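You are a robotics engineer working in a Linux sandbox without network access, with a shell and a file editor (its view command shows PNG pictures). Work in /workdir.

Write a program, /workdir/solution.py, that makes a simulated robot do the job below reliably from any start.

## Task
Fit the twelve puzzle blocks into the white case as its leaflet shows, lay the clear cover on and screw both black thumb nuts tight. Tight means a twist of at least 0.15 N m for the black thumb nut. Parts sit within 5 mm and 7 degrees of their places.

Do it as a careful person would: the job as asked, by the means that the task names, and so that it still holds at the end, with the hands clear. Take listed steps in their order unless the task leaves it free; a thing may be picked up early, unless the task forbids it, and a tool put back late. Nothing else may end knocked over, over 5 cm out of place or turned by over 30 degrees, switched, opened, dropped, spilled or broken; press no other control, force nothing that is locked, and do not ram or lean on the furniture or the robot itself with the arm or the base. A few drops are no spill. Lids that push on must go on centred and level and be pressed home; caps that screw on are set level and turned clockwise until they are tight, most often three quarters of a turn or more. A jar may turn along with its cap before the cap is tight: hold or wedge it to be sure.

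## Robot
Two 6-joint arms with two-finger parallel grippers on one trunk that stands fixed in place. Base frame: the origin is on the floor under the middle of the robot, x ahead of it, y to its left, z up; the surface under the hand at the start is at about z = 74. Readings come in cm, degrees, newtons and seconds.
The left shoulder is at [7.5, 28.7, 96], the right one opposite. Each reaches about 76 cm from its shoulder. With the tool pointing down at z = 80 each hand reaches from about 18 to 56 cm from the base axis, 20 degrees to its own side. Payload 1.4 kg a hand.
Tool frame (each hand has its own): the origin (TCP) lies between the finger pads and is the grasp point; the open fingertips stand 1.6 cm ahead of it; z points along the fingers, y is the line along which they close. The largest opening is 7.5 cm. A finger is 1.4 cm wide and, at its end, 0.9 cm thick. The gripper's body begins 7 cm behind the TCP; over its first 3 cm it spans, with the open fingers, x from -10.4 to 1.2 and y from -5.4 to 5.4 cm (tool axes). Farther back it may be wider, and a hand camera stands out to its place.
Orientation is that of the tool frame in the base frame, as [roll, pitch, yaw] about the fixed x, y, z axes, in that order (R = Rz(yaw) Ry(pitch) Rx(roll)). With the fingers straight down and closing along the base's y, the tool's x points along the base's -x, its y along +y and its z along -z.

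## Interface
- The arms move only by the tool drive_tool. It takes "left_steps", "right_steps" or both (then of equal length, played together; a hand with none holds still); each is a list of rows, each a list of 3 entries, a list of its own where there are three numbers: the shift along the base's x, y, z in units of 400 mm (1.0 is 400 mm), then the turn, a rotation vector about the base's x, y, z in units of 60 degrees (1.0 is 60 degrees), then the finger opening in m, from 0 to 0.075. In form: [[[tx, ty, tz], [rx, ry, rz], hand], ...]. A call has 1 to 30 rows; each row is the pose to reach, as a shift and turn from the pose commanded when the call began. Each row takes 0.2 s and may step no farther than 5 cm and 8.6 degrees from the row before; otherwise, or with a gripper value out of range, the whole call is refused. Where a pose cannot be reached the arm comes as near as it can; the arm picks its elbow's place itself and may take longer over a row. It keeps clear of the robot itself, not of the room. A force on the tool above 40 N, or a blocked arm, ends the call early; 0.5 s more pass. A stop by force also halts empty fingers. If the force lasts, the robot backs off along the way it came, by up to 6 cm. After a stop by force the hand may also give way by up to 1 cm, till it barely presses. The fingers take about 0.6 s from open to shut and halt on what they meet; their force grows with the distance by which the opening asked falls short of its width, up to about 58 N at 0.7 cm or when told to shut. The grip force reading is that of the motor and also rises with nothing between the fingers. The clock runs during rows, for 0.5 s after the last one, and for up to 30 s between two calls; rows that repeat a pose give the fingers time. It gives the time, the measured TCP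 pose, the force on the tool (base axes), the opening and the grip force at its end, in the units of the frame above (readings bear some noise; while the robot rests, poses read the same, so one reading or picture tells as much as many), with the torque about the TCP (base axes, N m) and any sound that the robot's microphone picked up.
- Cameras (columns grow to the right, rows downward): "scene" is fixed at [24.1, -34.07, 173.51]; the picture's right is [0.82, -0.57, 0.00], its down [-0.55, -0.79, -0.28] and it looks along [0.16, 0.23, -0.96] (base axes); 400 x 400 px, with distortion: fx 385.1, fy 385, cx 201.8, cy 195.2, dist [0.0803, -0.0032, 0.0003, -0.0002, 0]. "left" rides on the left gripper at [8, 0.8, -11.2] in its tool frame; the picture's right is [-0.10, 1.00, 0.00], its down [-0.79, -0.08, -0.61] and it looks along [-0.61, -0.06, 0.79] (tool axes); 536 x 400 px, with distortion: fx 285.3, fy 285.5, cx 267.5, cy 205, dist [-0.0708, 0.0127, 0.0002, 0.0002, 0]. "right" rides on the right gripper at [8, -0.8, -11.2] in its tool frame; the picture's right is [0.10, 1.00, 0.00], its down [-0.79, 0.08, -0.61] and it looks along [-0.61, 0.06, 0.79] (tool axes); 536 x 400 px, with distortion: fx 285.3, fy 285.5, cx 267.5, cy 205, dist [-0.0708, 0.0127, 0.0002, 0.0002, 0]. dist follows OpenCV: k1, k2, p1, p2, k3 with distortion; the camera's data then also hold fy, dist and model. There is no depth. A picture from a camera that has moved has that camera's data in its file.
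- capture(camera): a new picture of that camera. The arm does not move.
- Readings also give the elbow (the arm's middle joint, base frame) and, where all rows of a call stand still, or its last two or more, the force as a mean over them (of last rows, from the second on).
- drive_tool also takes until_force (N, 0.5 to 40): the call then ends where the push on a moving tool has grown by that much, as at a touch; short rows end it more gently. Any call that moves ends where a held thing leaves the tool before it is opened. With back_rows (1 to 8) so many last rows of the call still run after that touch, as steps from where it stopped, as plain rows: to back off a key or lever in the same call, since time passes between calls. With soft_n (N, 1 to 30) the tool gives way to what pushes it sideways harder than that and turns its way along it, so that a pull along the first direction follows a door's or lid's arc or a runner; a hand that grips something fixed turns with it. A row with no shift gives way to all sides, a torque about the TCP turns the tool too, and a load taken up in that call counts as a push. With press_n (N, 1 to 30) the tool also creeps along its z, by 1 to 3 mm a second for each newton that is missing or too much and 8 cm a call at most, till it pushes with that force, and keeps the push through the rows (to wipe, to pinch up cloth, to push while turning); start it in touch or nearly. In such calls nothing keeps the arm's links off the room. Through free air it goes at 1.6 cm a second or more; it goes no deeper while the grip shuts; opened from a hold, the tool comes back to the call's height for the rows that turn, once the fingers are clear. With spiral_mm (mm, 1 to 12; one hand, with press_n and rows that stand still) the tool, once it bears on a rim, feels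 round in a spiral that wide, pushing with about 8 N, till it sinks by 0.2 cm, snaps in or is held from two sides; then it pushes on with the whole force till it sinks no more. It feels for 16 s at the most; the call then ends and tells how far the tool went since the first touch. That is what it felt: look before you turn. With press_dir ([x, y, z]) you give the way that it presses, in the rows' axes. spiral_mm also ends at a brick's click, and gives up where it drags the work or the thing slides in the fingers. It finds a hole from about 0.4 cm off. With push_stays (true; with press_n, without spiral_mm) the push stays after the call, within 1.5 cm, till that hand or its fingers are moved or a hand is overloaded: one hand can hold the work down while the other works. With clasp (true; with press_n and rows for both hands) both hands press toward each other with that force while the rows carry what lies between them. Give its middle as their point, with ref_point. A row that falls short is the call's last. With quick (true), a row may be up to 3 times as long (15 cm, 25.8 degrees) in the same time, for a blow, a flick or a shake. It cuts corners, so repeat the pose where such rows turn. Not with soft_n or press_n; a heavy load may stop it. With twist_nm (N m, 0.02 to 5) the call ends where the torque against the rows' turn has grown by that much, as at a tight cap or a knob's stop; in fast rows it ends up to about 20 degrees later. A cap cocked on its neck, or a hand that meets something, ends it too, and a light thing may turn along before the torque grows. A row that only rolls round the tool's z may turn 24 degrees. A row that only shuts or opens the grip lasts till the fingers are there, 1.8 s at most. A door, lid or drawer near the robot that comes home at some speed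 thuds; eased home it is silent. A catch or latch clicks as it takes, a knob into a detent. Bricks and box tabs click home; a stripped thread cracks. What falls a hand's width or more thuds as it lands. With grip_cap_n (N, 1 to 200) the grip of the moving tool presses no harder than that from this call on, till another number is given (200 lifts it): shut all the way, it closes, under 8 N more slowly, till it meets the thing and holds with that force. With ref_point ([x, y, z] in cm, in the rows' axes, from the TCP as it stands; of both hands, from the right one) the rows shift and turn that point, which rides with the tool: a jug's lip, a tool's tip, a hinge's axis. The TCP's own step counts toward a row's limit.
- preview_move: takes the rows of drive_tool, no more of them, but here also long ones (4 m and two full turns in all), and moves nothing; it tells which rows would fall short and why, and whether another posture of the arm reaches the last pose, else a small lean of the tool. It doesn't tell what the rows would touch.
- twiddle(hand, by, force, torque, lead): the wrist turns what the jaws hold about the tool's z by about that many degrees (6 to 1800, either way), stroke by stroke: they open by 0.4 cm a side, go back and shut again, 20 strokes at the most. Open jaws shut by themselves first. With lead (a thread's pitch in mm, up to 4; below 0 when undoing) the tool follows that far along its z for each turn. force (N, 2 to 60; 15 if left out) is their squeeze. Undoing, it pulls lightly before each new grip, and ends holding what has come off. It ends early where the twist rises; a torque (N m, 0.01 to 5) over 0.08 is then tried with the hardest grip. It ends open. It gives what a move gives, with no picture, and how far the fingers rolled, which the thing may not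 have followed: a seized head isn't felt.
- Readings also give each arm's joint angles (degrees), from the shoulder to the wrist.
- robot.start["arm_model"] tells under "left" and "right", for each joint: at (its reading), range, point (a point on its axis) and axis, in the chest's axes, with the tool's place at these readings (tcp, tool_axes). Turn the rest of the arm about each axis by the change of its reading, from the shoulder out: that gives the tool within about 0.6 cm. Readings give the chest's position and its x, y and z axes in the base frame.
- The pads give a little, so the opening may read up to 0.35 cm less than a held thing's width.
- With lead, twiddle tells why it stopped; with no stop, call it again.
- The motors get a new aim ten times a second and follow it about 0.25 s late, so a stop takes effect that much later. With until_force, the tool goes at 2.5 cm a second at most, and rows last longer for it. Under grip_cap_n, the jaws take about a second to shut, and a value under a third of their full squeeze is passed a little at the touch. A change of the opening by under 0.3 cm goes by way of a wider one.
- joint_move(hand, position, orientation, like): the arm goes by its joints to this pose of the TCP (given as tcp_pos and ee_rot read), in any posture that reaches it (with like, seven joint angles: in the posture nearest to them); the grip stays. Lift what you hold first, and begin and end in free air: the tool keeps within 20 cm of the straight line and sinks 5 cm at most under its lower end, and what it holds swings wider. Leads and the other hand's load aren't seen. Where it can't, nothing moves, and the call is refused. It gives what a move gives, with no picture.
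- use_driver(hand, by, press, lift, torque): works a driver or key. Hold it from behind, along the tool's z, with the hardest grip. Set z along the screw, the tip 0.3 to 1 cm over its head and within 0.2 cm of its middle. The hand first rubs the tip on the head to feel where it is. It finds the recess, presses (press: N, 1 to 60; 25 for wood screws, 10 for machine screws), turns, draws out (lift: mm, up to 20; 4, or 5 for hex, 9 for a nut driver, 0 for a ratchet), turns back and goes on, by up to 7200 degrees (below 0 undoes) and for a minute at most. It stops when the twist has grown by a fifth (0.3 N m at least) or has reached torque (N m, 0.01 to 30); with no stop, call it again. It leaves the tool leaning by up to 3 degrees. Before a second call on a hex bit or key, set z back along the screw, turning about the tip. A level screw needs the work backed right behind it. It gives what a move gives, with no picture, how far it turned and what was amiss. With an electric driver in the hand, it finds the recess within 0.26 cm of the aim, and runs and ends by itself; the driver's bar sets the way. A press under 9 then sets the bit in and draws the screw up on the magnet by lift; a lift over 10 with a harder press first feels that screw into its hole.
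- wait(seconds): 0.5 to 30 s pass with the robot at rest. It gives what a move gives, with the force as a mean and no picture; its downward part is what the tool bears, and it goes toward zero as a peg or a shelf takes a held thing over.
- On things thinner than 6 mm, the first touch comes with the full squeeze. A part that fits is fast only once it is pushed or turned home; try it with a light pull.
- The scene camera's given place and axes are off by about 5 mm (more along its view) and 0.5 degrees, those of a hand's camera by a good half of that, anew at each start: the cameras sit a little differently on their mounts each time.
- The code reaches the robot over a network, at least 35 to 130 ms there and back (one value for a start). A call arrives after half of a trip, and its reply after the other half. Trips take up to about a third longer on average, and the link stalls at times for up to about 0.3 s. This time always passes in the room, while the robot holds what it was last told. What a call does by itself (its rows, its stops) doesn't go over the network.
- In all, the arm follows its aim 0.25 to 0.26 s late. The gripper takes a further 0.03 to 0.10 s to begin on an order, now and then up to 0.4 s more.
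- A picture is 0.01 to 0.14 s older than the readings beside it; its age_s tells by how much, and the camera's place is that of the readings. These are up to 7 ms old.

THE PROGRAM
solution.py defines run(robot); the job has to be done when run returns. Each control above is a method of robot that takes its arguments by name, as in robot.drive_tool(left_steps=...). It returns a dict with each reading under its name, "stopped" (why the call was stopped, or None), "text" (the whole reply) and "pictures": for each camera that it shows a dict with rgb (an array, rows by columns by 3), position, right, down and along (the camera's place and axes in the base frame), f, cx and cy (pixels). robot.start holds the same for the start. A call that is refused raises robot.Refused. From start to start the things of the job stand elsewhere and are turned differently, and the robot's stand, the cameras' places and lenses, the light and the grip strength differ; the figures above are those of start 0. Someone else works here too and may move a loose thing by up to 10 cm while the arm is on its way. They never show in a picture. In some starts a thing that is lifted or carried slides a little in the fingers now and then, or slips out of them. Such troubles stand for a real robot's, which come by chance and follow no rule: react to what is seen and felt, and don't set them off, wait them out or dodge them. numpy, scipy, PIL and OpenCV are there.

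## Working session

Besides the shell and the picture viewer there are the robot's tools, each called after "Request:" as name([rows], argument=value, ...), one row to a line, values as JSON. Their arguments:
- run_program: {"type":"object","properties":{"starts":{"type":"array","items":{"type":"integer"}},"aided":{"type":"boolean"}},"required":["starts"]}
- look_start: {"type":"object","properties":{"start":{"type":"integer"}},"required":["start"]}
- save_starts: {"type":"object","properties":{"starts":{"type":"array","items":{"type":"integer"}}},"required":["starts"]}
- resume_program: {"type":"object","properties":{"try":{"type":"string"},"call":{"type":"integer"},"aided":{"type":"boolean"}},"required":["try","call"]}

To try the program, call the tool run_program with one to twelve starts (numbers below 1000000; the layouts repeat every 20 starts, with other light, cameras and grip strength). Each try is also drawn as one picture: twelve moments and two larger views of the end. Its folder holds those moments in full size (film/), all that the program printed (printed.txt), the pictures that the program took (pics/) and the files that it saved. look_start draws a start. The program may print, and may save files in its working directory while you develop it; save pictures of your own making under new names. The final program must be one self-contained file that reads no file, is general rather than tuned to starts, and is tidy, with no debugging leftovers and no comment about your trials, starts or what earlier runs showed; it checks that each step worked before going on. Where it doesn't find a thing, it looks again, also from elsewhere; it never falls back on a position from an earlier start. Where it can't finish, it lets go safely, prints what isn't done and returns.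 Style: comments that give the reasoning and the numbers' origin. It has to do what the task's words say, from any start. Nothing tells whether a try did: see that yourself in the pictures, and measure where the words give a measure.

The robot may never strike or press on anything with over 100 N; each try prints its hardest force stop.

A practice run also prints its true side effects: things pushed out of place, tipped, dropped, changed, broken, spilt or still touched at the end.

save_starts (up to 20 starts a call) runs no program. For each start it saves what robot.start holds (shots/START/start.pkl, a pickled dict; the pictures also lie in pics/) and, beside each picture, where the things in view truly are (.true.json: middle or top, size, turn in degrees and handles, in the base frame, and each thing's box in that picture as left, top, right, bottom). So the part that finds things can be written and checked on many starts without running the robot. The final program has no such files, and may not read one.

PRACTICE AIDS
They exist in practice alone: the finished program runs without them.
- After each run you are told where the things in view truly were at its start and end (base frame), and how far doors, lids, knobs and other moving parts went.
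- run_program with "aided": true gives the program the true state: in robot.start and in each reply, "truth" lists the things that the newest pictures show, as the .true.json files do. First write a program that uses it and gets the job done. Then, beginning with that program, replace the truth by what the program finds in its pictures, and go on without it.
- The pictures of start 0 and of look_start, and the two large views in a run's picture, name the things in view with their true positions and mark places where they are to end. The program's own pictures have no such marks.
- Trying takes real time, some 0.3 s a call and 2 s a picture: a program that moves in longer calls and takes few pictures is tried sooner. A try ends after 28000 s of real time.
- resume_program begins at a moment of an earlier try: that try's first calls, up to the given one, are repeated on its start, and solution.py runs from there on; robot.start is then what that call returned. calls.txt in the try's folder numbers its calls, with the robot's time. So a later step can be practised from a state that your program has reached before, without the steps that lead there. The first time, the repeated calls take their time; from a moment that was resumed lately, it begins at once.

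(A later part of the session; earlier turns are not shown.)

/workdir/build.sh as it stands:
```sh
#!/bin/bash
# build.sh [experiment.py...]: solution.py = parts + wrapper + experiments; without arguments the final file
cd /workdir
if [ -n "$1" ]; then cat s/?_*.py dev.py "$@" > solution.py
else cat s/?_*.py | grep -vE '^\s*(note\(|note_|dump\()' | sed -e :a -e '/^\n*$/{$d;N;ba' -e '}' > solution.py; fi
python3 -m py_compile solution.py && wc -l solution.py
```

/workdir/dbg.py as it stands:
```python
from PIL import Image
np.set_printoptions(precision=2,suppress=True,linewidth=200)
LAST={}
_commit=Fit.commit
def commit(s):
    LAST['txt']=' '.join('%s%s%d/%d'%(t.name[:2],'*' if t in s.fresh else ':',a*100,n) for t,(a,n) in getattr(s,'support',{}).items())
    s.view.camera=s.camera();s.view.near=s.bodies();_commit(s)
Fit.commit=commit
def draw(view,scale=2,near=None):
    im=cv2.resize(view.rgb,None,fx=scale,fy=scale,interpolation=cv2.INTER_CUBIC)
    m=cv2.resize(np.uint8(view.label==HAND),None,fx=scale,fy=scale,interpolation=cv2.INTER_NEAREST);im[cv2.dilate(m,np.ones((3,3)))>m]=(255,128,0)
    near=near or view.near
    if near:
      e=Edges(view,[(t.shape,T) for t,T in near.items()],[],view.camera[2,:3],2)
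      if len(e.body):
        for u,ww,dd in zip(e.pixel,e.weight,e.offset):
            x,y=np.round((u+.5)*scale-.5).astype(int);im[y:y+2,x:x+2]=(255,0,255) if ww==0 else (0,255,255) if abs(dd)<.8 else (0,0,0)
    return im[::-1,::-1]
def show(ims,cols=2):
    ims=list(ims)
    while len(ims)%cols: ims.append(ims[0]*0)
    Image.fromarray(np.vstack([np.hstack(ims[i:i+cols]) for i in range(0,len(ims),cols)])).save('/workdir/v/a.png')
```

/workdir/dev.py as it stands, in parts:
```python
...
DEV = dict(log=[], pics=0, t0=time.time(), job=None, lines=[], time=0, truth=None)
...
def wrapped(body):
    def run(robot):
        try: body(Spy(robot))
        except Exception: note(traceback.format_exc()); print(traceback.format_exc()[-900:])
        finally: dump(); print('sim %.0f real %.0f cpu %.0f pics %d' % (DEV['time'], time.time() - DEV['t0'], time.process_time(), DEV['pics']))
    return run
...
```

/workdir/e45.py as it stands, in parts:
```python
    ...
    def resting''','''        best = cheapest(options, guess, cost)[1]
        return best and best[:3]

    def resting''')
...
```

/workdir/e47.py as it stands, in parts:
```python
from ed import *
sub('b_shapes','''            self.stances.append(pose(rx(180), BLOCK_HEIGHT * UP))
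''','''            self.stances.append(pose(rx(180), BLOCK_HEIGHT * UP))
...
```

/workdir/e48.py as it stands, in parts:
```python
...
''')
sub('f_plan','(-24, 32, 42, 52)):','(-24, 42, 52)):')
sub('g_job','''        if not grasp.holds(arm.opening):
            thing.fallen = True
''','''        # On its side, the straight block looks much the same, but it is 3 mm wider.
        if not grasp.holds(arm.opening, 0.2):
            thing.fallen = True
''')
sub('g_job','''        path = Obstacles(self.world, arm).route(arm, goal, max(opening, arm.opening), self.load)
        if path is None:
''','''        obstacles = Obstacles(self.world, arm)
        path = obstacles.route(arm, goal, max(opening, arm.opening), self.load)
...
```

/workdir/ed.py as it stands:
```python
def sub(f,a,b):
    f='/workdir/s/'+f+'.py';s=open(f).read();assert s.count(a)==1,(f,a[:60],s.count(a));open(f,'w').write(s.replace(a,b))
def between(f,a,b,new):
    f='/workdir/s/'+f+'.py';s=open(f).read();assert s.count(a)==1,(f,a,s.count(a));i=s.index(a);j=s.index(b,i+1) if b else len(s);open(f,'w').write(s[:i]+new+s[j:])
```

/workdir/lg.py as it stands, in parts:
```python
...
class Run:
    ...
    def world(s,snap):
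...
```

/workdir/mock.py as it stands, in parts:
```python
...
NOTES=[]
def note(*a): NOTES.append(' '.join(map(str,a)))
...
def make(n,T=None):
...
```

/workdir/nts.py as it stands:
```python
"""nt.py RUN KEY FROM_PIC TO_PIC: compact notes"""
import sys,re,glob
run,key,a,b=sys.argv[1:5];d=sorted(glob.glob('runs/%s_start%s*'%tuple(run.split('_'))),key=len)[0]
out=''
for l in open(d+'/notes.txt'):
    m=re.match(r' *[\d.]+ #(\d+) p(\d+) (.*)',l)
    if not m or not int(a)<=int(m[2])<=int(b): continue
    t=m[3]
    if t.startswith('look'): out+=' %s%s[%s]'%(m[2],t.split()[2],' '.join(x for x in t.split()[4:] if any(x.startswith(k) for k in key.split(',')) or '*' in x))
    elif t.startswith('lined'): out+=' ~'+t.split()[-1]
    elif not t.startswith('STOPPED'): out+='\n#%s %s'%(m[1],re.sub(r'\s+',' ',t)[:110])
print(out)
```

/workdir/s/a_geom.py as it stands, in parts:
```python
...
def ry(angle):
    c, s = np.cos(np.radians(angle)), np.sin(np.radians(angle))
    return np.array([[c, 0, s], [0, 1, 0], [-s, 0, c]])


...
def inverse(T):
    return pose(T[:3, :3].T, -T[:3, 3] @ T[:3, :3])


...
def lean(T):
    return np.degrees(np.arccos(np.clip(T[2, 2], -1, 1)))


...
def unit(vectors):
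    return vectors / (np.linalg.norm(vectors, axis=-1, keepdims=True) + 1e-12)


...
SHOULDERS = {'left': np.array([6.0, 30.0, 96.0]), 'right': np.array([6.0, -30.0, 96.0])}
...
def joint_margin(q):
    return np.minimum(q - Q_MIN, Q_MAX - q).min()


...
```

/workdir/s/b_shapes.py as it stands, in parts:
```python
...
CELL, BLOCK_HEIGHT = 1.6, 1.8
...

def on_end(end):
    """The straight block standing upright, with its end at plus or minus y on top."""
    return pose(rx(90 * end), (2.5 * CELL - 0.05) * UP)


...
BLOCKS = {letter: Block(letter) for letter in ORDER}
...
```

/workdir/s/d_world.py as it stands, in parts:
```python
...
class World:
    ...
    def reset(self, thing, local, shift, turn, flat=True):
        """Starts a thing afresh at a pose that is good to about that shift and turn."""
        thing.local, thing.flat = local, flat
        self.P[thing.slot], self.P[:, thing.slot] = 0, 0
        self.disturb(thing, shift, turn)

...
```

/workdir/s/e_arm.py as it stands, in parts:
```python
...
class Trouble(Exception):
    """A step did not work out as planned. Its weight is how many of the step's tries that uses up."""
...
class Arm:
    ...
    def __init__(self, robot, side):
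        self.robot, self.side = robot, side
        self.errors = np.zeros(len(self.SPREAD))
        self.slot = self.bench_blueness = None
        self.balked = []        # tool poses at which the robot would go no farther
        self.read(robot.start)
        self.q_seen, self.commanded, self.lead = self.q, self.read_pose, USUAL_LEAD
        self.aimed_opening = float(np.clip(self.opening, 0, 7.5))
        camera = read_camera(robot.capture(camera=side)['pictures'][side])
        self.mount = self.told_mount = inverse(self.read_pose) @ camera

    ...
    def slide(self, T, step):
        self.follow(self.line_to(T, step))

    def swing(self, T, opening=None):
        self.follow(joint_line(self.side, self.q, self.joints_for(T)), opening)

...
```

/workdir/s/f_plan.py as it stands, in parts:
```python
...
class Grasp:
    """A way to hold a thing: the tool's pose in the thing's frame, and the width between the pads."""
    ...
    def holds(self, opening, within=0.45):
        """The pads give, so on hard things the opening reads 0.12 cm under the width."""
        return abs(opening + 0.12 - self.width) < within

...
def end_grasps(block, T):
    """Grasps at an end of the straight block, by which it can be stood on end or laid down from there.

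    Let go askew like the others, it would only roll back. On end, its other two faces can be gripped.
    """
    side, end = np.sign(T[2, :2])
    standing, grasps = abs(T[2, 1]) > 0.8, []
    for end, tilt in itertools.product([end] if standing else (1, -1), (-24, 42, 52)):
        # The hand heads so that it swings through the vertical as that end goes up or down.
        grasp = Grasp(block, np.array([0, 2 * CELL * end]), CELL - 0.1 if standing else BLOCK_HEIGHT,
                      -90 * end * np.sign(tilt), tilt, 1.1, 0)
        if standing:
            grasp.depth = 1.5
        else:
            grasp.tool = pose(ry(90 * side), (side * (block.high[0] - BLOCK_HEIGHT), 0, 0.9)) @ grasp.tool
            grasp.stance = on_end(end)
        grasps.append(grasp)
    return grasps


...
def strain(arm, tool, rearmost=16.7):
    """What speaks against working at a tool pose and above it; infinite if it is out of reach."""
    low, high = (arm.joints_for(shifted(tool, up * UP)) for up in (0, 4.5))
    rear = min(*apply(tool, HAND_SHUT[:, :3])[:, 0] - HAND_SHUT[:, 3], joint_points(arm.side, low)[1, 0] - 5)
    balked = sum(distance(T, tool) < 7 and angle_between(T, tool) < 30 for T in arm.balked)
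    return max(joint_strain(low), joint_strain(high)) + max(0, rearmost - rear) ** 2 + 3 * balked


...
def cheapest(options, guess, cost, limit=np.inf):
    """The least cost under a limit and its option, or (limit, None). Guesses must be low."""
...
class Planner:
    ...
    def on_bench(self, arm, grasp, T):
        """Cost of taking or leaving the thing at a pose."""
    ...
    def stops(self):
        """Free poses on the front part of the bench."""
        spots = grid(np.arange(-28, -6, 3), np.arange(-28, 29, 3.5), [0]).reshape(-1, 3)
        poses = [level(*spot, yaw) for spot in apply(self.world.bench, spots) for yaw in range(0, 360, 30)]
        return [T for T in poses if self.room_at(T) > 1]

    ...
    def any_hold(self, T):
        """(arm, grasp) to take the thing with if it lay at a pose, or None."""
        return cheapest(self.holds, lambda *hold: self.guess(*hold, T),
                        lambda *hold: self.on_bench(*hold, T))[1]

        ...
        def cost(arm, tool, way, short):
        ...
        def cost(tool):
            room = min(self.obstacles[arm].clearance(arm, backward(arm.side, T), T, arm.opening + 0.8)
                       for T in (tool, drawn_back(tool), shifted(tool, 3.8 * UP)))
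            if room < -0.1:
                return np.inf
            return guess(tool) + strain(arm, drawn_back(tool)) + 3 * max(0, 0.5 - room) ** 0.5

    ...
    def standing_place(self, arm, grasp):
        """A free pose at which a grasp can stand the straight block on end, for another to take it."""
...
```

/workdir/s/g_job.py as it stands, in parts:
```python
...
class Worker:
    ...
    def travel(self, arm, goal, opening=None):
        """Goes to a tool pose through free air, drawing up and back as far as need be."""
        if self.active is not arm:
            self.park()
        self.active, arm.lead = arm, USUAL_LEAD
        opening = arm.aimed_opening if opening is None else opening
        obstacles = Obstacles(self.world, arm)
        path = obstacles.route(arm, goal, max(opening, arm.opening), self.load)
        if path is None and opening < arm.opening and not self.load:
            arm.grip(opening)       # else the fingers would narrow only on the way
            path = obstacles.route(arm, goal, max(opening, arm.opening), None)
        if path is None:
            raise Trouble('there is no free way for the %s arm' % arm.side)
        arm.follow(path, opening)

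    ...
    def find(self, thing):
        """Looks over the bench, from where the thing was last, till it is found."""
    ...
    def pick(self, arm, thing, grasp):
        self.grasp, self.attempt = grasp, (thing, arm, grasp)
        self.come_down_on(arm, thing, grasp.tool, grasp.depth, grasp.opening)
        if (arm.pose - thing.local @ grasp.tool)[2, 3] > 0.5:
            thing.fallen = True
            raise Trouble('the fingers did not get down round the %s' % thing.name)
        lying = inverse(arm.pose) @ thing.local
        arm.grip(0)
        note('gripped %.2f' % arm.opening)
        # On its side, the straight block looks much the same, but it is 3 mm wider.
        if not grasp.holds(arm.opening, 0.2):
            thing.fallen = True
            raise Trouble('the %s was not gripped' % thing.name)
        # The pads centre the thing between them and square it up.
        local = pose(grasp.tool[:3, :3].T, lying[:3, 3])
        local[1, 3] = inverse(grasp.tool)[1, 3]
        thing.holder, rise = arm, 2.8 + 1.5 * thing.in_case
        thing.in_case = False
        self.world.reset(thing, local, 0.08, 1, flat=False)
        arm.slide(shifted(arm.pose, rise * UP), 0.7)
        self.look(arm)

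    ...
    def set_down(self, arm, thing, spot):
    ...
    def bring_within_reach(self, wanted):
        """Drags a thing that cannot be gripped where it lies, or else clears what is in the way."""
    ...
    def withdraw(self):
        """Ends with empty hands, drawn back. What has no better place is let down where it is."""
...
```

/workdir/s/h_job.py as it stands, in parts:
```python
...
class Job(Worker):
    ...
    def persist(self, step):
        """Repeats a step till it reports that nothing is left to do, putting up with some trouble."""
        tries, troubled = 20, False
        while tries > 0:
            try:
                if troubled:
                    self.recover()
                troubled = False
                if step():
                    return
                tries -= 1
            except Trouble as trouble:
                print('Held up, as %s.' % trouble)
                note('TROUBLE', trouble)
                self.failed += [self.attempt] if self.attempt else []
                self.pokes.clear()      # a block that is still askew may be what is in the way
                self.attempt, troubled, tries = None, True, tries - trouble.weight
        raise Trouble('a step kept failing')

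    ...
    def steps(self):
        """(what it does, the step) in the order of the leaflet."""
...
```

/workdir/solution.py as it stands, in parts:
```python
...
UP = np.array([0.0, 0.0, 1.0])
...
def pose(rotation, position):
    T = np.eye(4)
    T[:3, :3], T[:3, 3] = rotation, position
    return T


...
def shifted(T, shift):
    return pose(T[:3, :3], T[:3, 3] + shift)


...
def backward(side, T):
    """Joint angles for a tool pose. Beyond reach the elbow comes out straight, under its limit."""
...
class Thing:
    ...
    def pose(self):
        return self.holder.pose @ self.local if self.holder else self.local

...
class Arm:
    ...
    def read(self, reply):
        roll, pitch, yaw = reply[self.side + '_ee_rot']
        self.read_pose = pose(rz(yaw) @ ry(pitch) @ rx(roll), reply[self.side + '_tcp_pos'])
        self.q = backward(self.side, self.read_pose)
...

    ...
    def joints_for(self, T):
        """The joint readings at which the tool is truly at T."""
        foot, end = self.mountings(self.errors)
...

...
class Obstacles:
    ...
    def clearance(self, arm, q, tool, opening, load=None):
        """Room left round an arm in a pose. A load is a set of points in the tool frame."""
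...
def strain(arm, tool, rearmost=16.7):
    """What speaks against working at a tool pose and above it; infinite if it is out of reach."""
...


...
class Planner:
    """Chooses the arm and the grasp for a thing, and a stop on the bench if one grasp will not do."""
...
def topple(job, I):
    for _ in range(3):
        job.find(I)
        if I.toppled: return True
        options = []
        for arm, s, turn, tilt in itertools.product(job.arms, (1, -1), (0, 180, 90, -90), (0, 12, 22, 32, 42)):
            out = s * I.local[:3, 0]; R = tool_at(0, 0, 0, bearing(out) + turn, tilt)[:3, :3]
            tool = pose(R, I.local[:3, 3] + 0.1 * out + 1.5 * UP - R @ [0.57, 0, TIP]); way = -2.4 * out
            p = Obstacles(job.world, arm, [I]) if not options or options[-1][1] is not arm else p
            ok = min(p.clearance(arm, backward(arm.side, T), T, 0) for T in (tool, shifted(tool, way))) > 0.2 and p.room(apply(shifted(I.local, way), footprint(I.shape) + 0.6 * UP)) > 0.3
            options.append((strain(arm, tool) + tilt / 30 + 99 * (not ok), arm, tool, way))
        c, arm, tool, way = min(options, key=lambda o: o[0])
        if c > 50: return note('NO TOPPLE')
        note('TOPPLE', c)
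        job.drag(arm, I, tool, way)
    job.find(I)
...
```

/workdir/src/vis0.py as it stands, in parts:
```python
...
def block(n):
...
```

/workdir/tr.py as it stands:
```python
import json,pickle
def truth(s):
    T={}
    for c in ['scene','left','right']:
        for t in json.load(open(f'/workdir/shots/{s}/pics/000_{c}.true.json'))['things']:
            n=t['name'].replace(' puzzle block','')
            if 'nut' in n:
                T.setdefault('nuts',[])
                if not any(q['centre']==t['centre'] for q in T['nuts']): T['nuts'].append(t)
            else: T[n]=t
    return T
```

Request:
run_program(starts=[191,171,75,95,0,1])

```text
start 191: the program ran to its end; ended at 193 s after 80 calls; force stops 0; side effects: none; picture: runs/039_start191/film.png
truly, at the start (base frame, cm): puzzle case middle [38.6, -0.8, 75.9], turned -89.0 degrees; straight puzzle block middle [69.7, 30.4, 74.9], turned -46.0 degrees; squat puzzle block middle [53.4, 16.7, 74.9], turned -3.0 degrees; branched puzzle block middle [55.2, -20.6, 74.9], turned 121.0 degrees; corner puzzle block middle [44.4, -30.9, 74.9], turned 16.0 degrees; cross puzzle block middle [36.5, 22.1, 74.9], turned -55.0 degrees; forked puzzle block middle [39.8, -17.2, 74.9], turned -178.0 degrees; zigzag puzzle block middle [45.8, 17.2, 74.9], turned 99.0 degrees; arch puzzle block middle [36.9, -24.1, 74.9], turned 97.0 degrees; hammer puzzle block middle [47.0, 24.7, 74.9], turned -100.0 degrees; stair puzzle block middle [36.9, 31.8, 74.9], turned -157.0 degrees; stepped puzzle block middle [47.0, -18.1, 74.9], turned 61.0 degrees; window cover middle [53.6, 0.5, 75.1], turned -82.0 degrees; black thumb nut middle [56.6, 26.1, 74.7], turned -98.0 degrees; black thumb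 nut middle [43.9, 33.5, 74.7], turned 135.0 degrees; brass thumb nut middle [41.5, -38.5, 74.7], turned 0.0 degrees
truly, at the end (base frame, cm): puzzle case middle [38.6, -0.8, 75.9], turned -89.0 degrees; straight puzzle block middle [65.0, 29.6, 74.9], turned -45.0 degrees; squat puzzle block middle [53.4, 16.7, 74.9], turned -3.0 degrees; branched puzzle block middle [55.2, -20.6, 74.9], turned 121.0 degrees; corner puzzle block middle [44.4, -30.9, 74.9], turned 16.0 degrees; elbow puzzle block middle [75.2, -25.5, 74.9], turned -92.0 degrees; cross puzzle block middle [36.5, 22.1, 74.9], turned -55.0 degrees; forked puzzle block middle [39.8, -17.2, 74.9], turned -178.0 degrees; zigzag puzzle block middle [45.8, 17.2, 74.9], turned 99.0 degrees; arch puzzle block middle [36.9, -24.1, 74.9], turned 97.0 degrees; hammer puzzle block middle [47.0, 24.7, 74.9], turned -100.0 degrees; stair puzzle block middle [36.9, 31.8, 74.9], turned -157.0 degrees; stepped puzzle block middle [47.0, -18.1, 74.9], turned 61.0 degrees; window cover middle [53.6, 0.5, 75.1], turned -82.0 degrees; black thumb nut middle [56.6, 26.1, 74.7], turned -98.0 degrees; black thumb nut middle [43.9, 33.5, 74.7], turned 135.0 degrees
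after drags toppled False
Held up, as the left arm does not reach that far.
Held up, as the left arm does not reach that far.
Held up, as the left arm does not reach that far.
Held up, as the left arm does not reach that far.
Held up, as the left arm does not reach that far.
Held up, as the left arm does not reach that far.
Held up, as the left arm does not reach that far.
Held up, as the left arm does not reach that far.
Held up, as the left arm does not reach that far.
Held up, as the left arm does not reach that far.
Held up, as the left arm does not reach that far.
Held up, as the left arm does not reach that far.
Held up, as the left arm does not reach that far.
Held up, as the left arm does not reach that far.
Held up, as the left arm does not reach that far.
Held up, as the left arm does not reach that far.
Held up, as the left arm does not reach that far.
Held up, as the left arm does not reach that far.
Held up, as the left arm does not reach that far.
Held up, as the left arm does not reach that far.
giving up a step kept failing
Withdrawing is held up, as the left arm does not reach that far.
Withdrawing is held up, as the left arm does not reach that far.
Withdrawing is held up, as the left arm does not reach that far.
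TOPPLE 1.3473315651491768; TOPPLE 1.0666666666666667;
sim 193 real 273 cpu 69 pics 32

start 171: the program ran to its end; ended at 156 s after 64 calls; force stops 0; side effects: pz straight is still touched; picture: runs/039_start171/film.png
truly, at the start (base frame, cm): puzzle case middle [38.6, -0.8, 75.9], turned -89.0 degrees; straight puzzle block middle [69.7, 30.4, 74.9], turned -46.0 degrees; squat puzzle block middle [53.4, 16.7, 74.9], turned -3.0 degrees; branched puzzle block middle [55.2, -20.6, 74.9], turned 121.0 degrees; corner puzzle block middle [44.4, -30.9, 74.9], turned 16.0 degrees; elbow puzzle block middle [75.2, -25.5, 74.9], turned -92.0 degrees; cross puzzle block middle [36.5, 22.1, 74.9], turned -55.0 degrees; forked puzzle block middle [39.8, -17.2, 74.9], turned -178.0 degrees; zigzag puzzle block middle [45.8, 17.2, 74.9], turned 99.0 degrees; arch puzzle block middle [36.9, -24.1, 74.9], turned 97.0 degrees; hammer puzzle block middle [47.0, 24.7, 74.9], turned -100.0 degrees; stair puzzle block middle [36.9, 31.8, 74.9], turned -157.0 degrees; stepped puzzle block middle [47.0, -18.1, 74.9], turned 61.0 degrees; window cover middle [53.6, 0.5, 75.1], turned -82.0 degrees; black thumb nut middle [43.9, 33.5, 74.7], turned 135.0 degrees; brass thumb nut middle [41.5, -38.5, 74.7], turned 0.0 degrees
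truly, at the end (base frame, cm): puzzle case middle [38.6, -0.8, 75.9], turned -89.0 degrees; straight puzzle block middle [64.4, 31.2, 74.9], turned -46.0 degrees; squat puzzle block middle [53.4, 16.7, 74.9], turned -3.0 degrees; branched puzzle block middle [55.2, -20.6, 74.9], turned 121.0 degrees; corner puzzle block middle [44.4, -30.9, 74.9], turned 16.0 degrees; elbow puzzle block middle [75.2, -25.5, 74.9], turned -92.0 degrees; cross puzzle block middle [36.5, 22.1, 74.9], turned -55.0 degrees; forked puzzle block middle [39.8, -17.2, 74.9], turned -178.0 degrees; zigzag puzzle block middle [45.8, 17.2, 74.9], turned 99.0 degrees; arch puzzle block middle [36.9, -24.1, 74.9], turned 97.0 degrees; hammer puzzle block middle [47.0, 24.7, 74.9], turned -100.0 degrees; stair puzzle block middle [36.9, 31.8, 74.9], turned -157.0 degrees; stepped puzzle block middle [47.0, -18.1, 74.9], turned 61.0 degrees; window cover middle [53.6, 0.5, 75.1], turned -82.0 degrees; black thumb nut middle [56.6, 26.1, 74.7], turned -98.0 degrees; brass thumb nut middle [41.5, -38.5, 74.7], turned 0.0 degrees
after drags toppled False
Held up, as the left arm does not reach that far.
Held up, as the left arm does not reach that far.
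Held up, as the left arm does not reach that far.
Held up, as the left arm does not reach that far.
Held up, as the left arm does not reach that far.
Held up, as the left arm does not reach that far.
Held up, as the left arm does not reach that far.
Held up, as the left arm does not reach that far.
Held up, as the left arm does not reach that far.
Held up, as the left arm does not reach that far.
Held up, as the left arm does not reach that far.
Held up, as the left arm does not reach that far.
Held up, as the left arm does not reach that far.
Held up, as the left arm does not reach that far.
Held up, as the left arm does not reach that far.
Held up, as the left arm does not reach that far.
Held up, as the left arm does not reach that far.
Held up, as the left arm does not reach that far.
Held up, as the left arm does not reach that far.
Held up, as the left arm does not reach that far.
giving up a step kept failing
Withdrawing is held up, as the left arm does not reach that far.
Withdrawing is held up, as the left arm does not reach that far.
Withdrawing is held up, as the left arm does not reach that far.
TOPPLE 1.2902664373769788;
sim 156 real 248 cpu 62 pics 25

start 75: the program ran to its end; ended at 437 s after 173 calls; force stops 0; side effects: none; picture: runs/039_start75/film.png
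truly, at the start (base frame, cm): puzzle case middle [42.9, 4.6, 75.9], turned -85.0 degrees; straight puzzle block middle [72.5, 31.1, 74.9], turned -21.0 degrees; squat puzzle block middle [37.8, 37.0, 74.9], turned -111.0 degrees; branched puzzle block middle [53.8, -17.8, 74.9], turned 25.0 degrees; corner puzzle block middle [36.8, -20.9, 74.9], turned -178.0 degrees; elbow puzzle block middle [67.4, -26.1, 74.9], turned 87.0 degrees; cross puzzle block middle [41.0, 28.5, 74.9], turned -153.0 degrees; forked puzzle block middle [37.5, -11.0, 74.9], turned 84.0 degrees; zigzag puzzle block middle [51.3, 35.4, 74.9], turned 119.0 degrees; arch puzzle block middle [44.4, -15.5, 74.9], turned -85.0 degrees; hammer puzzle block middle [59.5, 33.0, 74.9], turned 67.0 degrees; stair puzzle block middle [49.5, 22.8, 74.9], turned -79.0 degrees; stepped puzzle block middle [44.9, -26.4, 74.9], turned 41.0 degrees; window cover middle [57.6, 3.1, 75.1], turned -90.0 degrees; black thumb nut middle [32.1, 4.3, 74.7], turned 138.0 degrees; black thumb nut middle [34.6, 21.1, 74.7], turned 55.0 degrees
truly, at the end (base frame, cm): puzzle case middle [42.9, 4.7, 75.9], turned -85.0 degrees; straight puzzle block middle [43.1, 11.7, 75.4], turned 95.0 degrees; squat puzzle block middle [37.8, 37.0, 74.9], turned -111.0 degrees; branched puzzle block middle [53.8, -17.8, 74.9], turned 25.0 degrees; corner puzzle block middle [36.8, -20.9, 74.9], turned -178.0 degrees; elbow puzzle block middle [67.4, -26.1, 74.9], turned 87.0 degrees; cross puzzle block middle [41.0, 28.5, 74.9], turned -153.0 degrees; forked puzzle block middle [37.5, -11.0, 74.9], turned 84.0 degrees; zigzag puzzle block middle [51.3, 35.4, 74.9], turned 119.0 degrees; arch puzzle block middle [44.4,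 -15.5, 74.9], turned -85.0 degrees; hammer puzzle block middle [59.5, 33.0, 74.9], turned 67.0 degrees; stair puzzle block middle [49.5, 22.8, 74.9], turned -79.0 degrees; stepped puzzle block middle [44.9, -26.4, 74.9], turned 41.0 degrees; window cover middle [57.6, 3.1, 75.1], turned -90.0 degrees; black thumb nut middle [32.1, 4.3, 74.7], turned 138.0 degrees; black thumb nut middle [34.6, 21.1, 74.7], turned 55.0 degrees
after drags toppled False
toppled False
TOPPLE 0.0; TOPPLE 0.0; TOPPLE 0.0; gripped 1.38;
sim 437 real 569 cpu 151 pics 73

start 95: the program ran to its end; ended at 422 s after 171 calls; force stops 0; side effects: none; picture: runs/039_start95/film.png
truly, at the start (base frame, cm): puzzle case middle [42.9, 4.6, 75.9], turned -85.0 degrees; straight puzzle block middle [72.5, 31.1, 74.9], turned -21.0 degrees; squat puzzle block middle [37.8, 37.0, 74.9], turned -111.0 degrees; branched puzzle block middle [53.8, -17.8, 74.9], turned 25.0 degrees; corner puzzle block middle [36.8, -20.9, 74.9], turned -178.0 degrees; elbow puzzle block middle [67.4, -26.1, 74.9], turned 87.0 degrees; cross puzzle block middle [41.0, 28.5, 74.9], turned -153.0 degrees; forked puzzle block middle [37.5, -11.0, 74.9], turned 84.0 degrees; zigzag puzzle block middle [51.3, 35.4, 74.9], turned 119.0 degrees; arch puzzle block middle [44.4, -15.5, 74.9], turned -85.0 degrees; hammer puzzle block middle [59.5, 33.0, 74.9], turned 67.0 degrees; stair puzzle block middle [49.5, 22.8, 74.9], turned -79.0 degrees; stepped puzzle block middle [44.9, -26.4, 74.9], turned 41.0 degrees; window cover middle [57.6, 3.1, 75.1], turned -90.0 degrees; black thumb nut middle [32.1, 4.3, 74.7], turned 138.0 degrees; black thumb nut middle [34.6, 21.1, 74.7], turned 55.0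 degrees
truly, at the end (base frame, cm): puzzle case middle [42.9, 4.6, 75.9], turned -85.0 degrees; straight puzzle block middle [43.0, 11.7, 75.4], turned 95.0 degrees; squat puzzle block middle [37.8, 37.0, 74.9], turned -111.0 degrees; branched puzzle block middle [53.8, -17.8, 74.9], turned 25.0 degrees; corner puzzle block middle [36.8, -20.9, 74.9], turned -178.0 degrees; elbow puzzle block middle [67.4, -26.1, 74.9], turned 87.0 degrees; cross puzzle block middle [41.0, 28.5, 74.9], turned -153.0 degrees; forked puzzle block middle [37.5, -11.0, 74.9], turned 84.0 degrees; zigzag puzzle block middle [51.3, 35.4, 74.9], turned 119.0 degrees; arch puzzle block middle [44.4, -15.5, 74.9], turned -85.0 degrees; hammer puzzle block middle [39.7, 23.4, 74.9], turned 60.0 degrees; stair puzzle block middle [49.5, 22.8, 74.9], turned -79.0 degrees; stepped puzzle block middle [44.9, -26.4, 74.9], turned 41.0 degrees; window cover middle [57.6, 3.1, 75.1], turned -90.0 degrees; black thumb nut middle [32.1, 4.3, 74.7], turned 138.0 degrees; black thumb nut middle [34.6, 21.1, 74.7], turned 55.0 degrees
after drags toppled False
toppled False
TOPPLE 1.0666666666666667; TOPPLE 1.4; gripped 1.39; gripped 1.40;
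sim 422 real 535 cpu 153 pics 71

start 0: the program ran to its end; ended at 330 s after 104 calls; force stops 0; side effects: none; picture: runs/039_start0/film.png
truly, at the start (base frame, cm): puzzle case middle [42.4, -3.0, 75.9], turned -90.0 degrees; straight puzzle block middle [34.3, 18.0, 74.9], turned -169.0 degrees; squat puzzle block middle [50.6, 23.9, 74.9], turned 44.0 degrees; branched puzzle block middle [60.0, -23.0, 74.9], turned -90.0 degrees; corner puzzle block middle [52.9, -25.6, 74.9], turned -140.0 degrees; elbow puzzle block middle [63.6, -32.2, 74.9], turned 55.0 degrees; cross puzzle block middle [67.7, 21.1, 74.9], turned -7.0 degrees; forked puzzle block middle [43.6, -26.0, 74.9], turned -97.0 degrees; zigzag puzzle block middle [57.5, 10.5, 74.9], turned 19.0 degrees; arch puzzle block middle [45.6, -36.4, 74.9], turned 175.0 degrees; hammer puzzle block middle [40.4, 16.0, 74.9], turned -91.0 degrees; stair puzzle block middle [36.2, 27.3, 74.9], turned 60.0 degrees; stepped puzzle block middle [36.7, -34.7, 74.9], turned 168.0 degrees; window cover middle [56.5, -6.0, 75.1], turned -90.0 degrees; black thumb nut middle [33.6, 10.8, 74.7], turned 175.0 degrees; black thumb nut middle [59.9, 19.2, 74.7], turned -135.0 degrees
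truly, at the end (base frame, cm): puzzle case middle [42.4, -3.0, 75.9], turned -90.0 degrees; straight puzzle block middle [34.9, 18.0, 74.8], turned 11.0 degrees; squat puzzle block middle [50.6, 23.9, 74.9], turned 44.0 degrees; branched puzzle block middle [60.0, -23.0, 74.9], turned -90.0 degrees; corner puzzle block middle [52.9, -25.6, 74.9], turned -140.0 degrees; elbow puzzle block middle [63.6, -32.2, 74.9], turned 55.0 degrees; cross puzzle block middle [67.7, 21.1, 74.9], turned -7.0 degrees; forked puzzle block middle [43.6, -26.0, 74.9], turned -97.0 degrees; zigzag puzzle block middle [57.5, 10.5, 74.9], turned 19.0 degrees; arch puzzle block middle [45.6, -36.4, 74.9], turned 175.0 degrees; hammer puzzle block middle [40.4, 16.0, 74.9], turned -91.0 degrees; stair puzzle block middle [36.2, 27.3, 74.9], turned 60.0 degrees; stepped puzzle block middle [36.7, -34.7, 74.9], turned 168.0 degrees; window cover middle [56.5, -6.0, 75.1], turned -90.0 degrees; black thumb nut middle [33.6, 10.8, 74.7], turned 175.0 degrees; black thumb nut middle [59.9, 19.2, 74.7], turned -135.0 degrees
after drags toppled False
toppled True
Held up, as there is no free way for the right arm.
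Held up, as there is no free way for the right arm.
Held up, as there is no free way for the right arm.
Held up, as there is no free way for the right arm.
Held up, as there is no free way for the right arm.
Held up, as there is no free way for the right arm.
Held up, as there is no free way for the right arm.
Held up, as there is no free way for the right arm.
Held up, as there is no free way for the right arm.
Held up, as there is no free way for the right arm.
Held up, as there is no free way for the right arm.
Held up, as there is no free way for the right arm.
Held up, as there is no free way for the right arm.
Held up, as there is no free way for the right arm.
Held up, as there is no free way for the right arm.
Held up, as there is no free way for the right arm.
Held up, as there is no free way for the right arm.
Held up, as there is no free way for the right arm.
Held up, as there is no free way for the right arm.
Held up, as there is no free way for the right arm.
giving up a step kept failing
TOPPLE 0.0; TOPPLE 0.0; TOPPLE 0.0; RIGHT I 87 None; RIGHT I 87 None; RIGHT I 87 None; RIGHT I 87 None; RIGHT I 87 None; RIGHT I 87 None; RIGHT I 87 None; RIGHT I 87 None; RIGHT I 87 None; RIGHT I 87 None; RIGHT I 87 None; RIGHT I 87 None; RIGHT I 87 None; RIGHT I 87 None; RIGHT I 87 None; RIGHT I 87 None; RIGHT I 87 None; RIGHT I 87 None; RIGHT I 87 None; RIGHT I 87 None;
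sim 330 real 519 cpu 209 pics 54

start 1: the program ran to its end; ended at 254 s after 104 calls; force stops 0; side effects: none; picture: runs/039_start1/film.png
truly, at the start (base frame, cm): puzzle case middle [38.0, -4.9, 75.9], turned -86.0 degrees; straight puzzle block middle [52.2, 26.4, 74.9], turned -7.0 degrees; squat puzzle block middle [32.4, 20.7, 74.9], turned 3.0 degrees; branched puzzle block middle [51.2, -28.6, 74.9], turned -112.0 degrees; corner puzzle block middle [31.6, -35.8, 74.9], turned 151.0 degrees; elbow puzzle block middle [59.5, -32.8, 74.9], turned 149.0 degrees; cross puzzle block middle [44.3, 25.7, 74.9], turned -69.0 degrees; forked puzzle block middle [31.5, -25.5, 74.9], turned 160.0 degrees; zigzag puzzle block middle [42.0, 15.7, 74.9], turned -37.0 degrees; arch puzzle block middle [43.4, -21.6, 74.9], turned -39.0 degrees; hammer puzzle block middle [50.7, 14.9, 74.9], turned -139.0 degrees; stair puzzle block middle [68.2, 23.8, 74.9], turned 62.0 degrees; stepped puzzle block middle [44.6, -30.7, 74.9], turned 95.0 degrees; window cover middle [51.5, -6.0, 75.1], turned -90.0 degrees; black thumb nut middle [30.2, 12.0, 74.7], turned 20.0 degrees; black thumb nut middle [32.0, 27.1, 74.7], turned 17.0 degrees
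truly, at the end (base frame, cm): puzzle case middle [38.0, -4.8, 75.9], turned -86.0 degrees; straight puzzle block middle [38.3, 2.3, 75.4], turned -86.0 degrees; squat puzzle block middle [32.4, 20.7, 74.9], turned 3.0 degrees; branched puzzle block middle [51.2, -28.6, 74.9], turned -112.0 degrees; corner puzzle block middle [31.6, -35.8, 74.9], turned 151.0 degrees; elbow puzzle block middle [59.5, -32.8, 74.9], turned 149.0 degrees; cross puzzle block middle [44.3, 25.7, 74.9], turned -69.0 degrees; forked puzzle block middle [31.5, -25.5, 74.9], turned 160.0 degrees; zigzag puzzle block middle [42.0, 15.7, 74.9], turned -37.0 degrees; arch puzzle block middle [43.4, -21.6, 74.9], turned -39.0 degrees; hammer puzzle block middle [50.7, 14.9, 74.9], turned -139.0 degrees; stair puzzle block middle [68.2, 23.8, 74.9], turned 62.0 degrees; stepped puzzle block middle [44.6, -30.7, 74.9], turned 95.0 degrees; window cover middle [51.5, -6.0, 75.1], turned -90.0 degrees; black thumb nut middle [30.2, 12.0, 74.7], turned 20.0 degrees; black thumb nut middle [32.0, 27.1, 74.7], turned 17.0 degrees
after drags toppled False
toppled False
TOPPLE 0.0; TOPPLE 0.0; TOPPLE 0.0; gripped 1.40;
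sim 254 real 363 cpu 88 pics 44
```

```bash
cd /workdir; cp final_037.py solution.py; python3 nts.py 039_171 I 15 27 | cut -c1-200 | head -14;  python3 nts.py 039_75 I 15 40 | cut -c1-200 | grep -E "drag|down|lower|fallen"; python3 nts.py 039_95 I 15 40 | cut -c1-200 | grep -E "drag|down|lower|fallen"; python3 nts.py 039_0 I 15 40 | cut -c1-200 | tail -n +14 | head -14; cat > t60.py <<'E'
from lg import *
np.set_printoptions(precision=1,suppress=True,linewidth=200)
for name in '039_171','039_191':
    r=Run(name);w=r.world(r.looks[-1]['after']);a=w.arms[0];o=r.calls[-1]['o'];a.read(o);print(a.q,a.pose[:3,3],a.pose[:3,2],a.joints_for(shifted(a.pose,3.5*UP)))
r=Run('039_0');w=r.world(r.looks[-1]['after']);t=w.things['I'];p=Planner(w,t)
for arm,g in p.holds:
    T=t.local@g.tool;print(arm.side,g.tilt,g.yaw,T[:3,3],'%.1f %.2f'%(strain(arm,T),p.obstacles[arm].clearance(arm,backward(arm.side,T),T,g.opening)))
E
OMP_NUM_THREADS=1 python3 t60.py
```

```text
 15r[]
#34 MOVE I left w 0 yaw -15 tilt 49 drag [-6.74 1.9 -0. ] 16l[I:87/103] 17l[I:87/102] ~2.16 18l[I:87/102] ~2.51 19l[I:88/98] ~0.98
#44 down [0.4 0.44 2.23]
#45 lower [0.68 0.43 1.64]
#46 dragged [ 6.27 -2.11 1.12] [ 0.7 -1.1 1.6] 20l[I:92/96] 21l[I:100/51] 22l[I:100/40] 23l[I:100/48]
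#54 stances [(22, 5847), (22, 5847), (90, 6462), (90, 6462), (2, 6475), (2, 6475), (95, 6515), (95, 6515)]
#54 fallen I [63.73 30.59 73.98] lean 2 [ 0.02 -0.02] 6537.0 6921.0
#54 TOPPLE 1.2902664373769788 24l[I:100/37] 25l[I:100/54] ~1.19
#59 down [3.08 0.07 3.36]
#60 lower [4.16 0.05 3.39]
#61 dragged [ 2.03 1.78 -1.65] [ 1.5 -1.1 3.7]
#61 TROUBLE the left arm does not reach that far
#61 TROUBLE the left arm does not reach that far
#61 TROUBLE the left arm does not reach that far
#37 MOVE I left w 0 yaw 2 tilt 49 drag [-6.99 -0.33 -0. ] 17l[I:89/109] 18l[I:89/109] ~3.62 19l[I:89/107] ~0.42
#45 down [0.79 0.15 1.47]
#46 dragged [ 5.43 -0.09 0.26] [0. 0.4 1.5] 20l[I:86/110] 21l[I:100/50] 22l[I:100/47] 23l[I:92/56]
#54 fallen I [65.06 31.38 74.16] lean 1 [0.01 0.01] 6951.0 7607.0
#54 MOVE I left w 0 yaw 16 tilt 40 drag [-3.36 -0.98 -0. ] 24l[I:94/90] 25l[I:98/97] ~1.48 26l[I:95/95] ~0.58
#61 down [ 0.27 -0.39 -0.58]
#62 dragged [7.29 1.27 1.02] [1.3 0.4 1. ] 27l[I*100/68] 28l[I:97/35] 29l[I:100/48] 30l[I:92/38]
#70 fallen I [62.83 31.24 74.04] lean 1 [0.01 0.01] 6921.0 7491.0
#70 MOVE I left w 0 yaw 59 tilt 45 drag [-3.53 -6.04 -0. ] 31l[I:100/51] 32l[I:100/75] ~1.13
#75 down [2.41 0.72 2.18]
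#76 lower [2.82 0.44 1.77]
#77 dragged [ 4.69 4.01 -2.35] [-2.1 1. 1.4] 33l[I:100/64] 34l[I:100/56] 35l[I:100/45] 36l[I:100/48]
#85 fallen I [59.81 25.6 74.01] lean 1 [ 0.01 -0. ] 6966.0 7460.0
#85 MOVE I left w 0 yaw -19 tilt 32 drag [-6.59 2.36 -0. ] 37l[I:100/87] 38l[I:100/95] ~2.35 39l[I:100/95] ~0.89
#92 down [ 0.3 -0.11 -0.9 ]
#93 dragged [ 3.77 -2.42 -2.75] [-0.1 -0.8 0.6] 40l[I:100/84]
#37 MOVE I left w 0 yaw 2 tilt 49 drag [-6.99 -0.32 -0. ] 17l[I:90/111] 18l[I:90/111] ~1.93 19l[I:89/109] ~0.57
#45 down [0.36 0.04 1.07]
#46 dragged [ 5.25 -0.25 0.37] [ 1. 0. -0.1] 20l[I:99/109] 21l[I:100/50] 22l[I:100/47] 23l[I:100/56]
#54 fallen I [65.4 31.26 74.01] lean 1 [0. 0.02] 7219.0 7679.0
#54 MOVE I left w 0 yaw 2 tilt 40 drag [-3.5 -0.16 -0. ] 24l[I:90/102] 25l[I:100/106] ~1.29
#59 down [0.7 1.18 1.68]
#60 dragged [4.65 0.73 0.44] [ 2.2 0.3 -0.1] 26l[I:98/70] 27l[I:100/35] 28l[I:100/35] 29l[I:100/33]
#68 fallen I [62.37 31.08 73.97] lean 0 [0.01 0. ] 5928.0 6772.0
#73 down [ 2.11 -0.06 4.42]
#74 lower [ 5.09 -0.11 4.87]
#75 dragged [5.99 2.25 4.26] [-3.1 1. 2.1] 32l[I:100/83] 33l[I:100/48] 34l[I:100/48] 35l[I:100/56]
#83 fallen I [65.3 30.48 73.99] lean 0 [-0. 0.01] 7400.0 7762.0
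#88 down [2.89 0.33 4.47]
#89 lower [ 5.09 -0.23 4.33]
#90 dragged [13.05 -2.21 4.1 ] [-0.1 -0.4 2.1] 38l[I*90/90] 39l[I:100/51] 40l[I:100/47]
#71 down [ 1.9 -0.08 3.82]
#72 lower [1.9 0.02 3.72]
#73 dragged [ 0.02 -1.94 0.55] [ 0.2 -0.8 1.2] 31l[I:86/53] 32l[I:91/49] 33l[I:78/52] 34l[I:96/26]
#81 stances [(16, 6025), (16, 6025), (3, 6227), (3, 6227), (92, 6332), (92, 6332), (86, 6332), (86, 6332)]
#81 fallen I [35.53 17.8 74.72] lean 87 [-0.98 -0.18] 6402.0 6566.0
#81 RIGHT I 87 None
#81 MOVE I right w 0 yaw 89 tilt 32 drag [-0.08 -7. -0. ]
#83 TROUBLE there is no free way for the right arm 35r[]
#84 RIGHT I 87 None
#84 MOVE I right w 0 yaw 89 tilt 32 drag [-0.08 -7. -0. ]
#84 TROUBLE there is no free way for the right arm 36r[]
#85 RIGHT I 87 None
#85 MOVE I right w 0 yaw 89 tilt 32 drag [-0.08 -7. -0. ]
#85 TROUBLE there is no free way for the right arm 37r[]
[ -4.1  80.4  23.2  53.8 -24.2 -42.3] [65.6 28.7 77.5] [ 0.4  0.4 -0.8] [ -4.1  81.5  13.   62.8 -24.2 -42.3]
[ -4.7  78.5  27.9  52.8 -24.6 -43. ] [64.8 28.1 77. ] [ 0.4  0.4 -0.8] [ -4.7  79.7  17.5  62.  -24.6 -43. ]
left -24 90 [35.4 14.1 76.1] 0.0 -0.36
left 42 -90 [35.5 13.5 76. ] inf -0.17
left 52 -90 [35.5 13.4 75.8] inf -1.17
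left -24 -90 [34.1 21.2 76.1] 0.0 -0.40
left 42 90 [34.  21.8 76. ] 0.0 0.18
left 52 90 [33.9 21.9 75.8] 0.0 0.12
right -24 90 [35.4 14.1 76.1] inf -0.36
right 42 -90 [35.5 13.5 76. ] 0.0 -0.17
right 52 -90 [35.5 13.4 75.8] 0.0 -1.17
right -24 -90 [34.1 21.2 76.1] inf -0.40
right 42 90 [34.  21.8 76. ] inf -2.00
right 52 90 [33.9 21.9 75.8] inf -0.25
```

```bash
cd /workdir; cat > e49.py <<'E'
from ed import *
import re
for f in 'g_job','h_job':
    p='s/%s.py'%f;s=open(p).read()
    s,n=re.subn(r'arm\.slide\(shifted\(arm\.pose, \(?([^()]+?)\)? \* UP\), 0\.7\)',r'arm.rise(\1)',s);print(f,n);open(p,'w').write(s)
sub('e_arm','''    def swing(self, T, opening=None):''','''    def rise(self, height):
        """Goes straight up or, at the end of its reach, as far back as well as that takes."""
        back = unit((SHOULDERS[self.side] - self.pose[:3, 3]) * [1, 1, 0])
        tops = [shifted(self.pose, height * UP + k * back) for k in np.arange(0, 4, 0.3)]
        self.slide(next((T for T in tops if joint_margin(self.joints_for(T)) > 1), tops[0]), 0.7)

    def swing(self, T, opening=None):''')
sub('e_arm','# tool poses at which the robot would go no farther','# tool poses that it could not get to, or no farther than')
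sub('f_plan','+ 3 * balked','+ 10 * balked')
sub('f_plan','(-24, 42, 52)):','(-24, 32, 42, 52)):')
sub('f_plan','''                      -90 * end * np.sign(tilt), tilt, 1.1, 0)
''','''                      -90 * end * np.sign(tilt), tilt, 1.1, 4 * (tilt == 32))
''')
sub('f_plan','''        # The hand heads so that it swings through the vertical as that end goes up or down.
''','''        # The hand heads so that it swings through the vertical as that end goes up or down. From
        # 32 degrees it then lies so low that few places have room for it.
''')
sub('g_job','''        if path is None:
            raise''','''        if path is None:
            arm.balked.append(goal)
            raise''')
sub('g_job','''        # On its side, the straight block looks much the same, but it is 3 mm wider.
        if not grasp.holds(arm.opening, 0.2):
            thing.fallen = True
            raise Trouble('the %s was not gripped' % thing.name)
''','''        if not grasp.holds(arm.opening):
            thing.fallen = True
            raise Trouble('the %s was not gripped' % thing.name)
        # On its side, the straight block looks much as it does upright, but it is 3 mm wider.
        if thing.shape is BLOCKS['I'] and not grasp.holds(arm.opening, 0.15):
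            rolled = max((thing.local @ roll(side) for side in (1, -1)), key=lambda T: T[2, 2])
            self.world.reset(thing, self.world.resting(thing, rolled), 0.15, 3, thing.flat)
            raise Trouble('the %s lies on another face' % thing.name)
''')
sub('b_shapes','''def on_end(end):''','''def roll(side):
    """A quarter turn of the straight block about its long axis."""
    middle = BLOCK_HEIGHT / 2 * UP
    return pose(ry(90 * side), middle - ry(90 * side) @ middle)


def on_end(end):''')
sub('f_plan','''            grasp.tool = pose(ry(90 * side), (side * (block.high[0] - BLOCK_HEIGHT), 0, 0.9)) @ grasp.tool
''','''            grasp.tool = roll(side) @ shifted(grasp.tool, (block.high[0] - BLOCK_HEIGHT / 2) * UP)
''')
sub('h_job','''        tries, troubled = 20, False
''','''        tries, troubled = 20, False
        for arm in self.arms:
            arm.balked.clear()
''')
E
python3 e49.py; grep -n "arm.slide\|arm.rise" s/*.py
cat > x/topple.py <<'E'
def topple(job, I):
    job.find(I)
    if I.toppled: return True
    w = job.world; p = Planner(w, I); gs = []
    for end, tilt in itertools.product((1, -1), (-24, 32, 42, 52)):
        g = Grasp(I.shape, np.array([0, 2 * CELL * end]), 1.5, -90 * end * np.sign(tilt), tilt, 1.1, 4 * (tilt == 32)); g.stance = on_end(end); gs.append(g)
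    p.holds = list(itertools.product(job.arms, gs)); hold = p.any_hold(I.local)
    if hold is None: return note('NO TOPPLE') or True
    arm, g = hold; note('TOPPLE 1', g.tilt); job.pick(arm, I, g)
    # the second grasp is across the thickness: plan as if it were rolled
    spot = p.standing_place(arm, g)
    g2 = [(s, x) for s in (1, -1) for x in end_grasps(I.shape, inverse(roll(s))) if np.allclose(x.stance, g.stance)]
    again = [(a, x) for a in job.arms for s, x in g2]
    both = lambda T, cost: cost(arm, g, T) + min(cost(*h, T) for h in again)
    spot = cheapest([(T @ g.stance,) for T in p.stops()], lambda T: both(T, p.guess), lambda T: both(T, p.on_bench))[1][0]
    job.set_down(arm, I, spot); job.find(I)
    p = Planner(w, I); p.holds = again; arm, x = p.any_hold(I.local); s = [s for s, y in g2 if y is x][0]; x.depth = 1.5
    note('TOPPLE 2', x.tilt); job.pick(arm, I, x)
    side = shifted(inverse(roll(s)), -0.17 * UP); rng = np.random.default_rng(int(arm.q.sum() * 100) % 1000); stops = p.stops(); rng.shuffle(stops)
    spot = next(T @ side for T in stops if p.on_bench(arm, x, T @ side) < 5)
    job.set_down(arm, I, spot)
    if rng.random() < 0.5: note('TOPPLE lie'); w.reset(I, w.resting(I, I.local @ roll(s)), 0.2, 2)
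    else: I.fallen = True
    return True
def run(robot):
    job = Job(robot); I = job.things['I']; steps = list(job.steps())
    def near():
        job.find(I)
        if I.toppled or Planner(job.world, I).any_hold(I.local): return True
        job.bring_within_reach(I)
    try:
        job.persist(steps[0][1]); job.persist(steps[1][1]); job.persist(near)
        print('after drags toppled', I.toppled)
        job.persist(lambda: topple(job, I))
        job.persist(steps[2][1])
    except Trouble as t: print('giving up', t)
    job.withdraw()
    print(' '.join(l.split(None, 3)[3][:28].replace('  ', ' ') + ';' for l in DEV['lines'] if l.split()[3] in ('RIGHT', 'gripped', 'TOPPLE'))[:400])
if 'wrapped' in globals(): run = wrapped(run)
E
cat > t61.py <<'E'
import mock
from mock import *
exec(open('x/topple.py').read(),mock.__dict__)
for n in map(int,sys.argv[1:]):
    r,job=make(n);w=job.world;t=w.things['I'];NOTES.clear()
    job.persist(lambda: mock.topple(job,t));print(lean(t.local),t.local[:3,3]);job.persist(functools.partial(job.fit_blocks,[t]))
    print(n,[l[:40] for l in NOTES if l.startswith(('RIGHT','MOVE','TROUBLE','LIMIT','TOPP','NO'))],flush=True)
E
OMP_NUM_THREADS=1 python3 t61.py 1 2 9
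```

```text
g_job 6
h_job 2
s/g_job.py:58:            arm.slide(parking(arm, None), 3)
s/g_job.py:167:        arm.rise(4)
s/g_job.py:193:        arm.rise(rise)
s/g_job.py:200:            arm.slide(drawn_back(arm.pose), 0.4)
s/g_job.py:201:        arm.rise(3.8)
s/g_job.py:328:        arm.rise(3.5)
s/g_job.py:342:            arm.rise(3.5)
s/g_job.py:366:                arm.rise(4)
s/h_job.py:56:            arm.rise(rim + 1.5 - lowest)
s/h_job.py:176:                arm.rise(4.5)
0.0 [54.  23.4 74. ]
1 ['TOPPLE 1 -24', 'TOPPLE 2 -24', 'TOPPLE lie', 'MOVE I left w 1.5 yaw 90 tilt 0 None']
90.0 [ 38.75 -20.68  74.73]
2 ['TOPPLE 1 42', 'TOPPLE 2 -24', "RIGHT I 90 ('right', -24)", "RIGHT I 90 ('left', -24)", 'MOVE I left w 1.5 yaw 270 tilt 0 None']
90.0 [43.62 24.85 74.73]
9 ['TOPPLE 1 42', 'TOPPLE 2 -24', "RIGHT I 90 ('left', -24)", "RIGHT I 90 ('right', -24)", 'MOVE I right w 1.5 yaw 90 tilt 0 None']
```

```bash
cd /workdir; ./build.sh x/topple.py
```

```text
2607 solution.py
```

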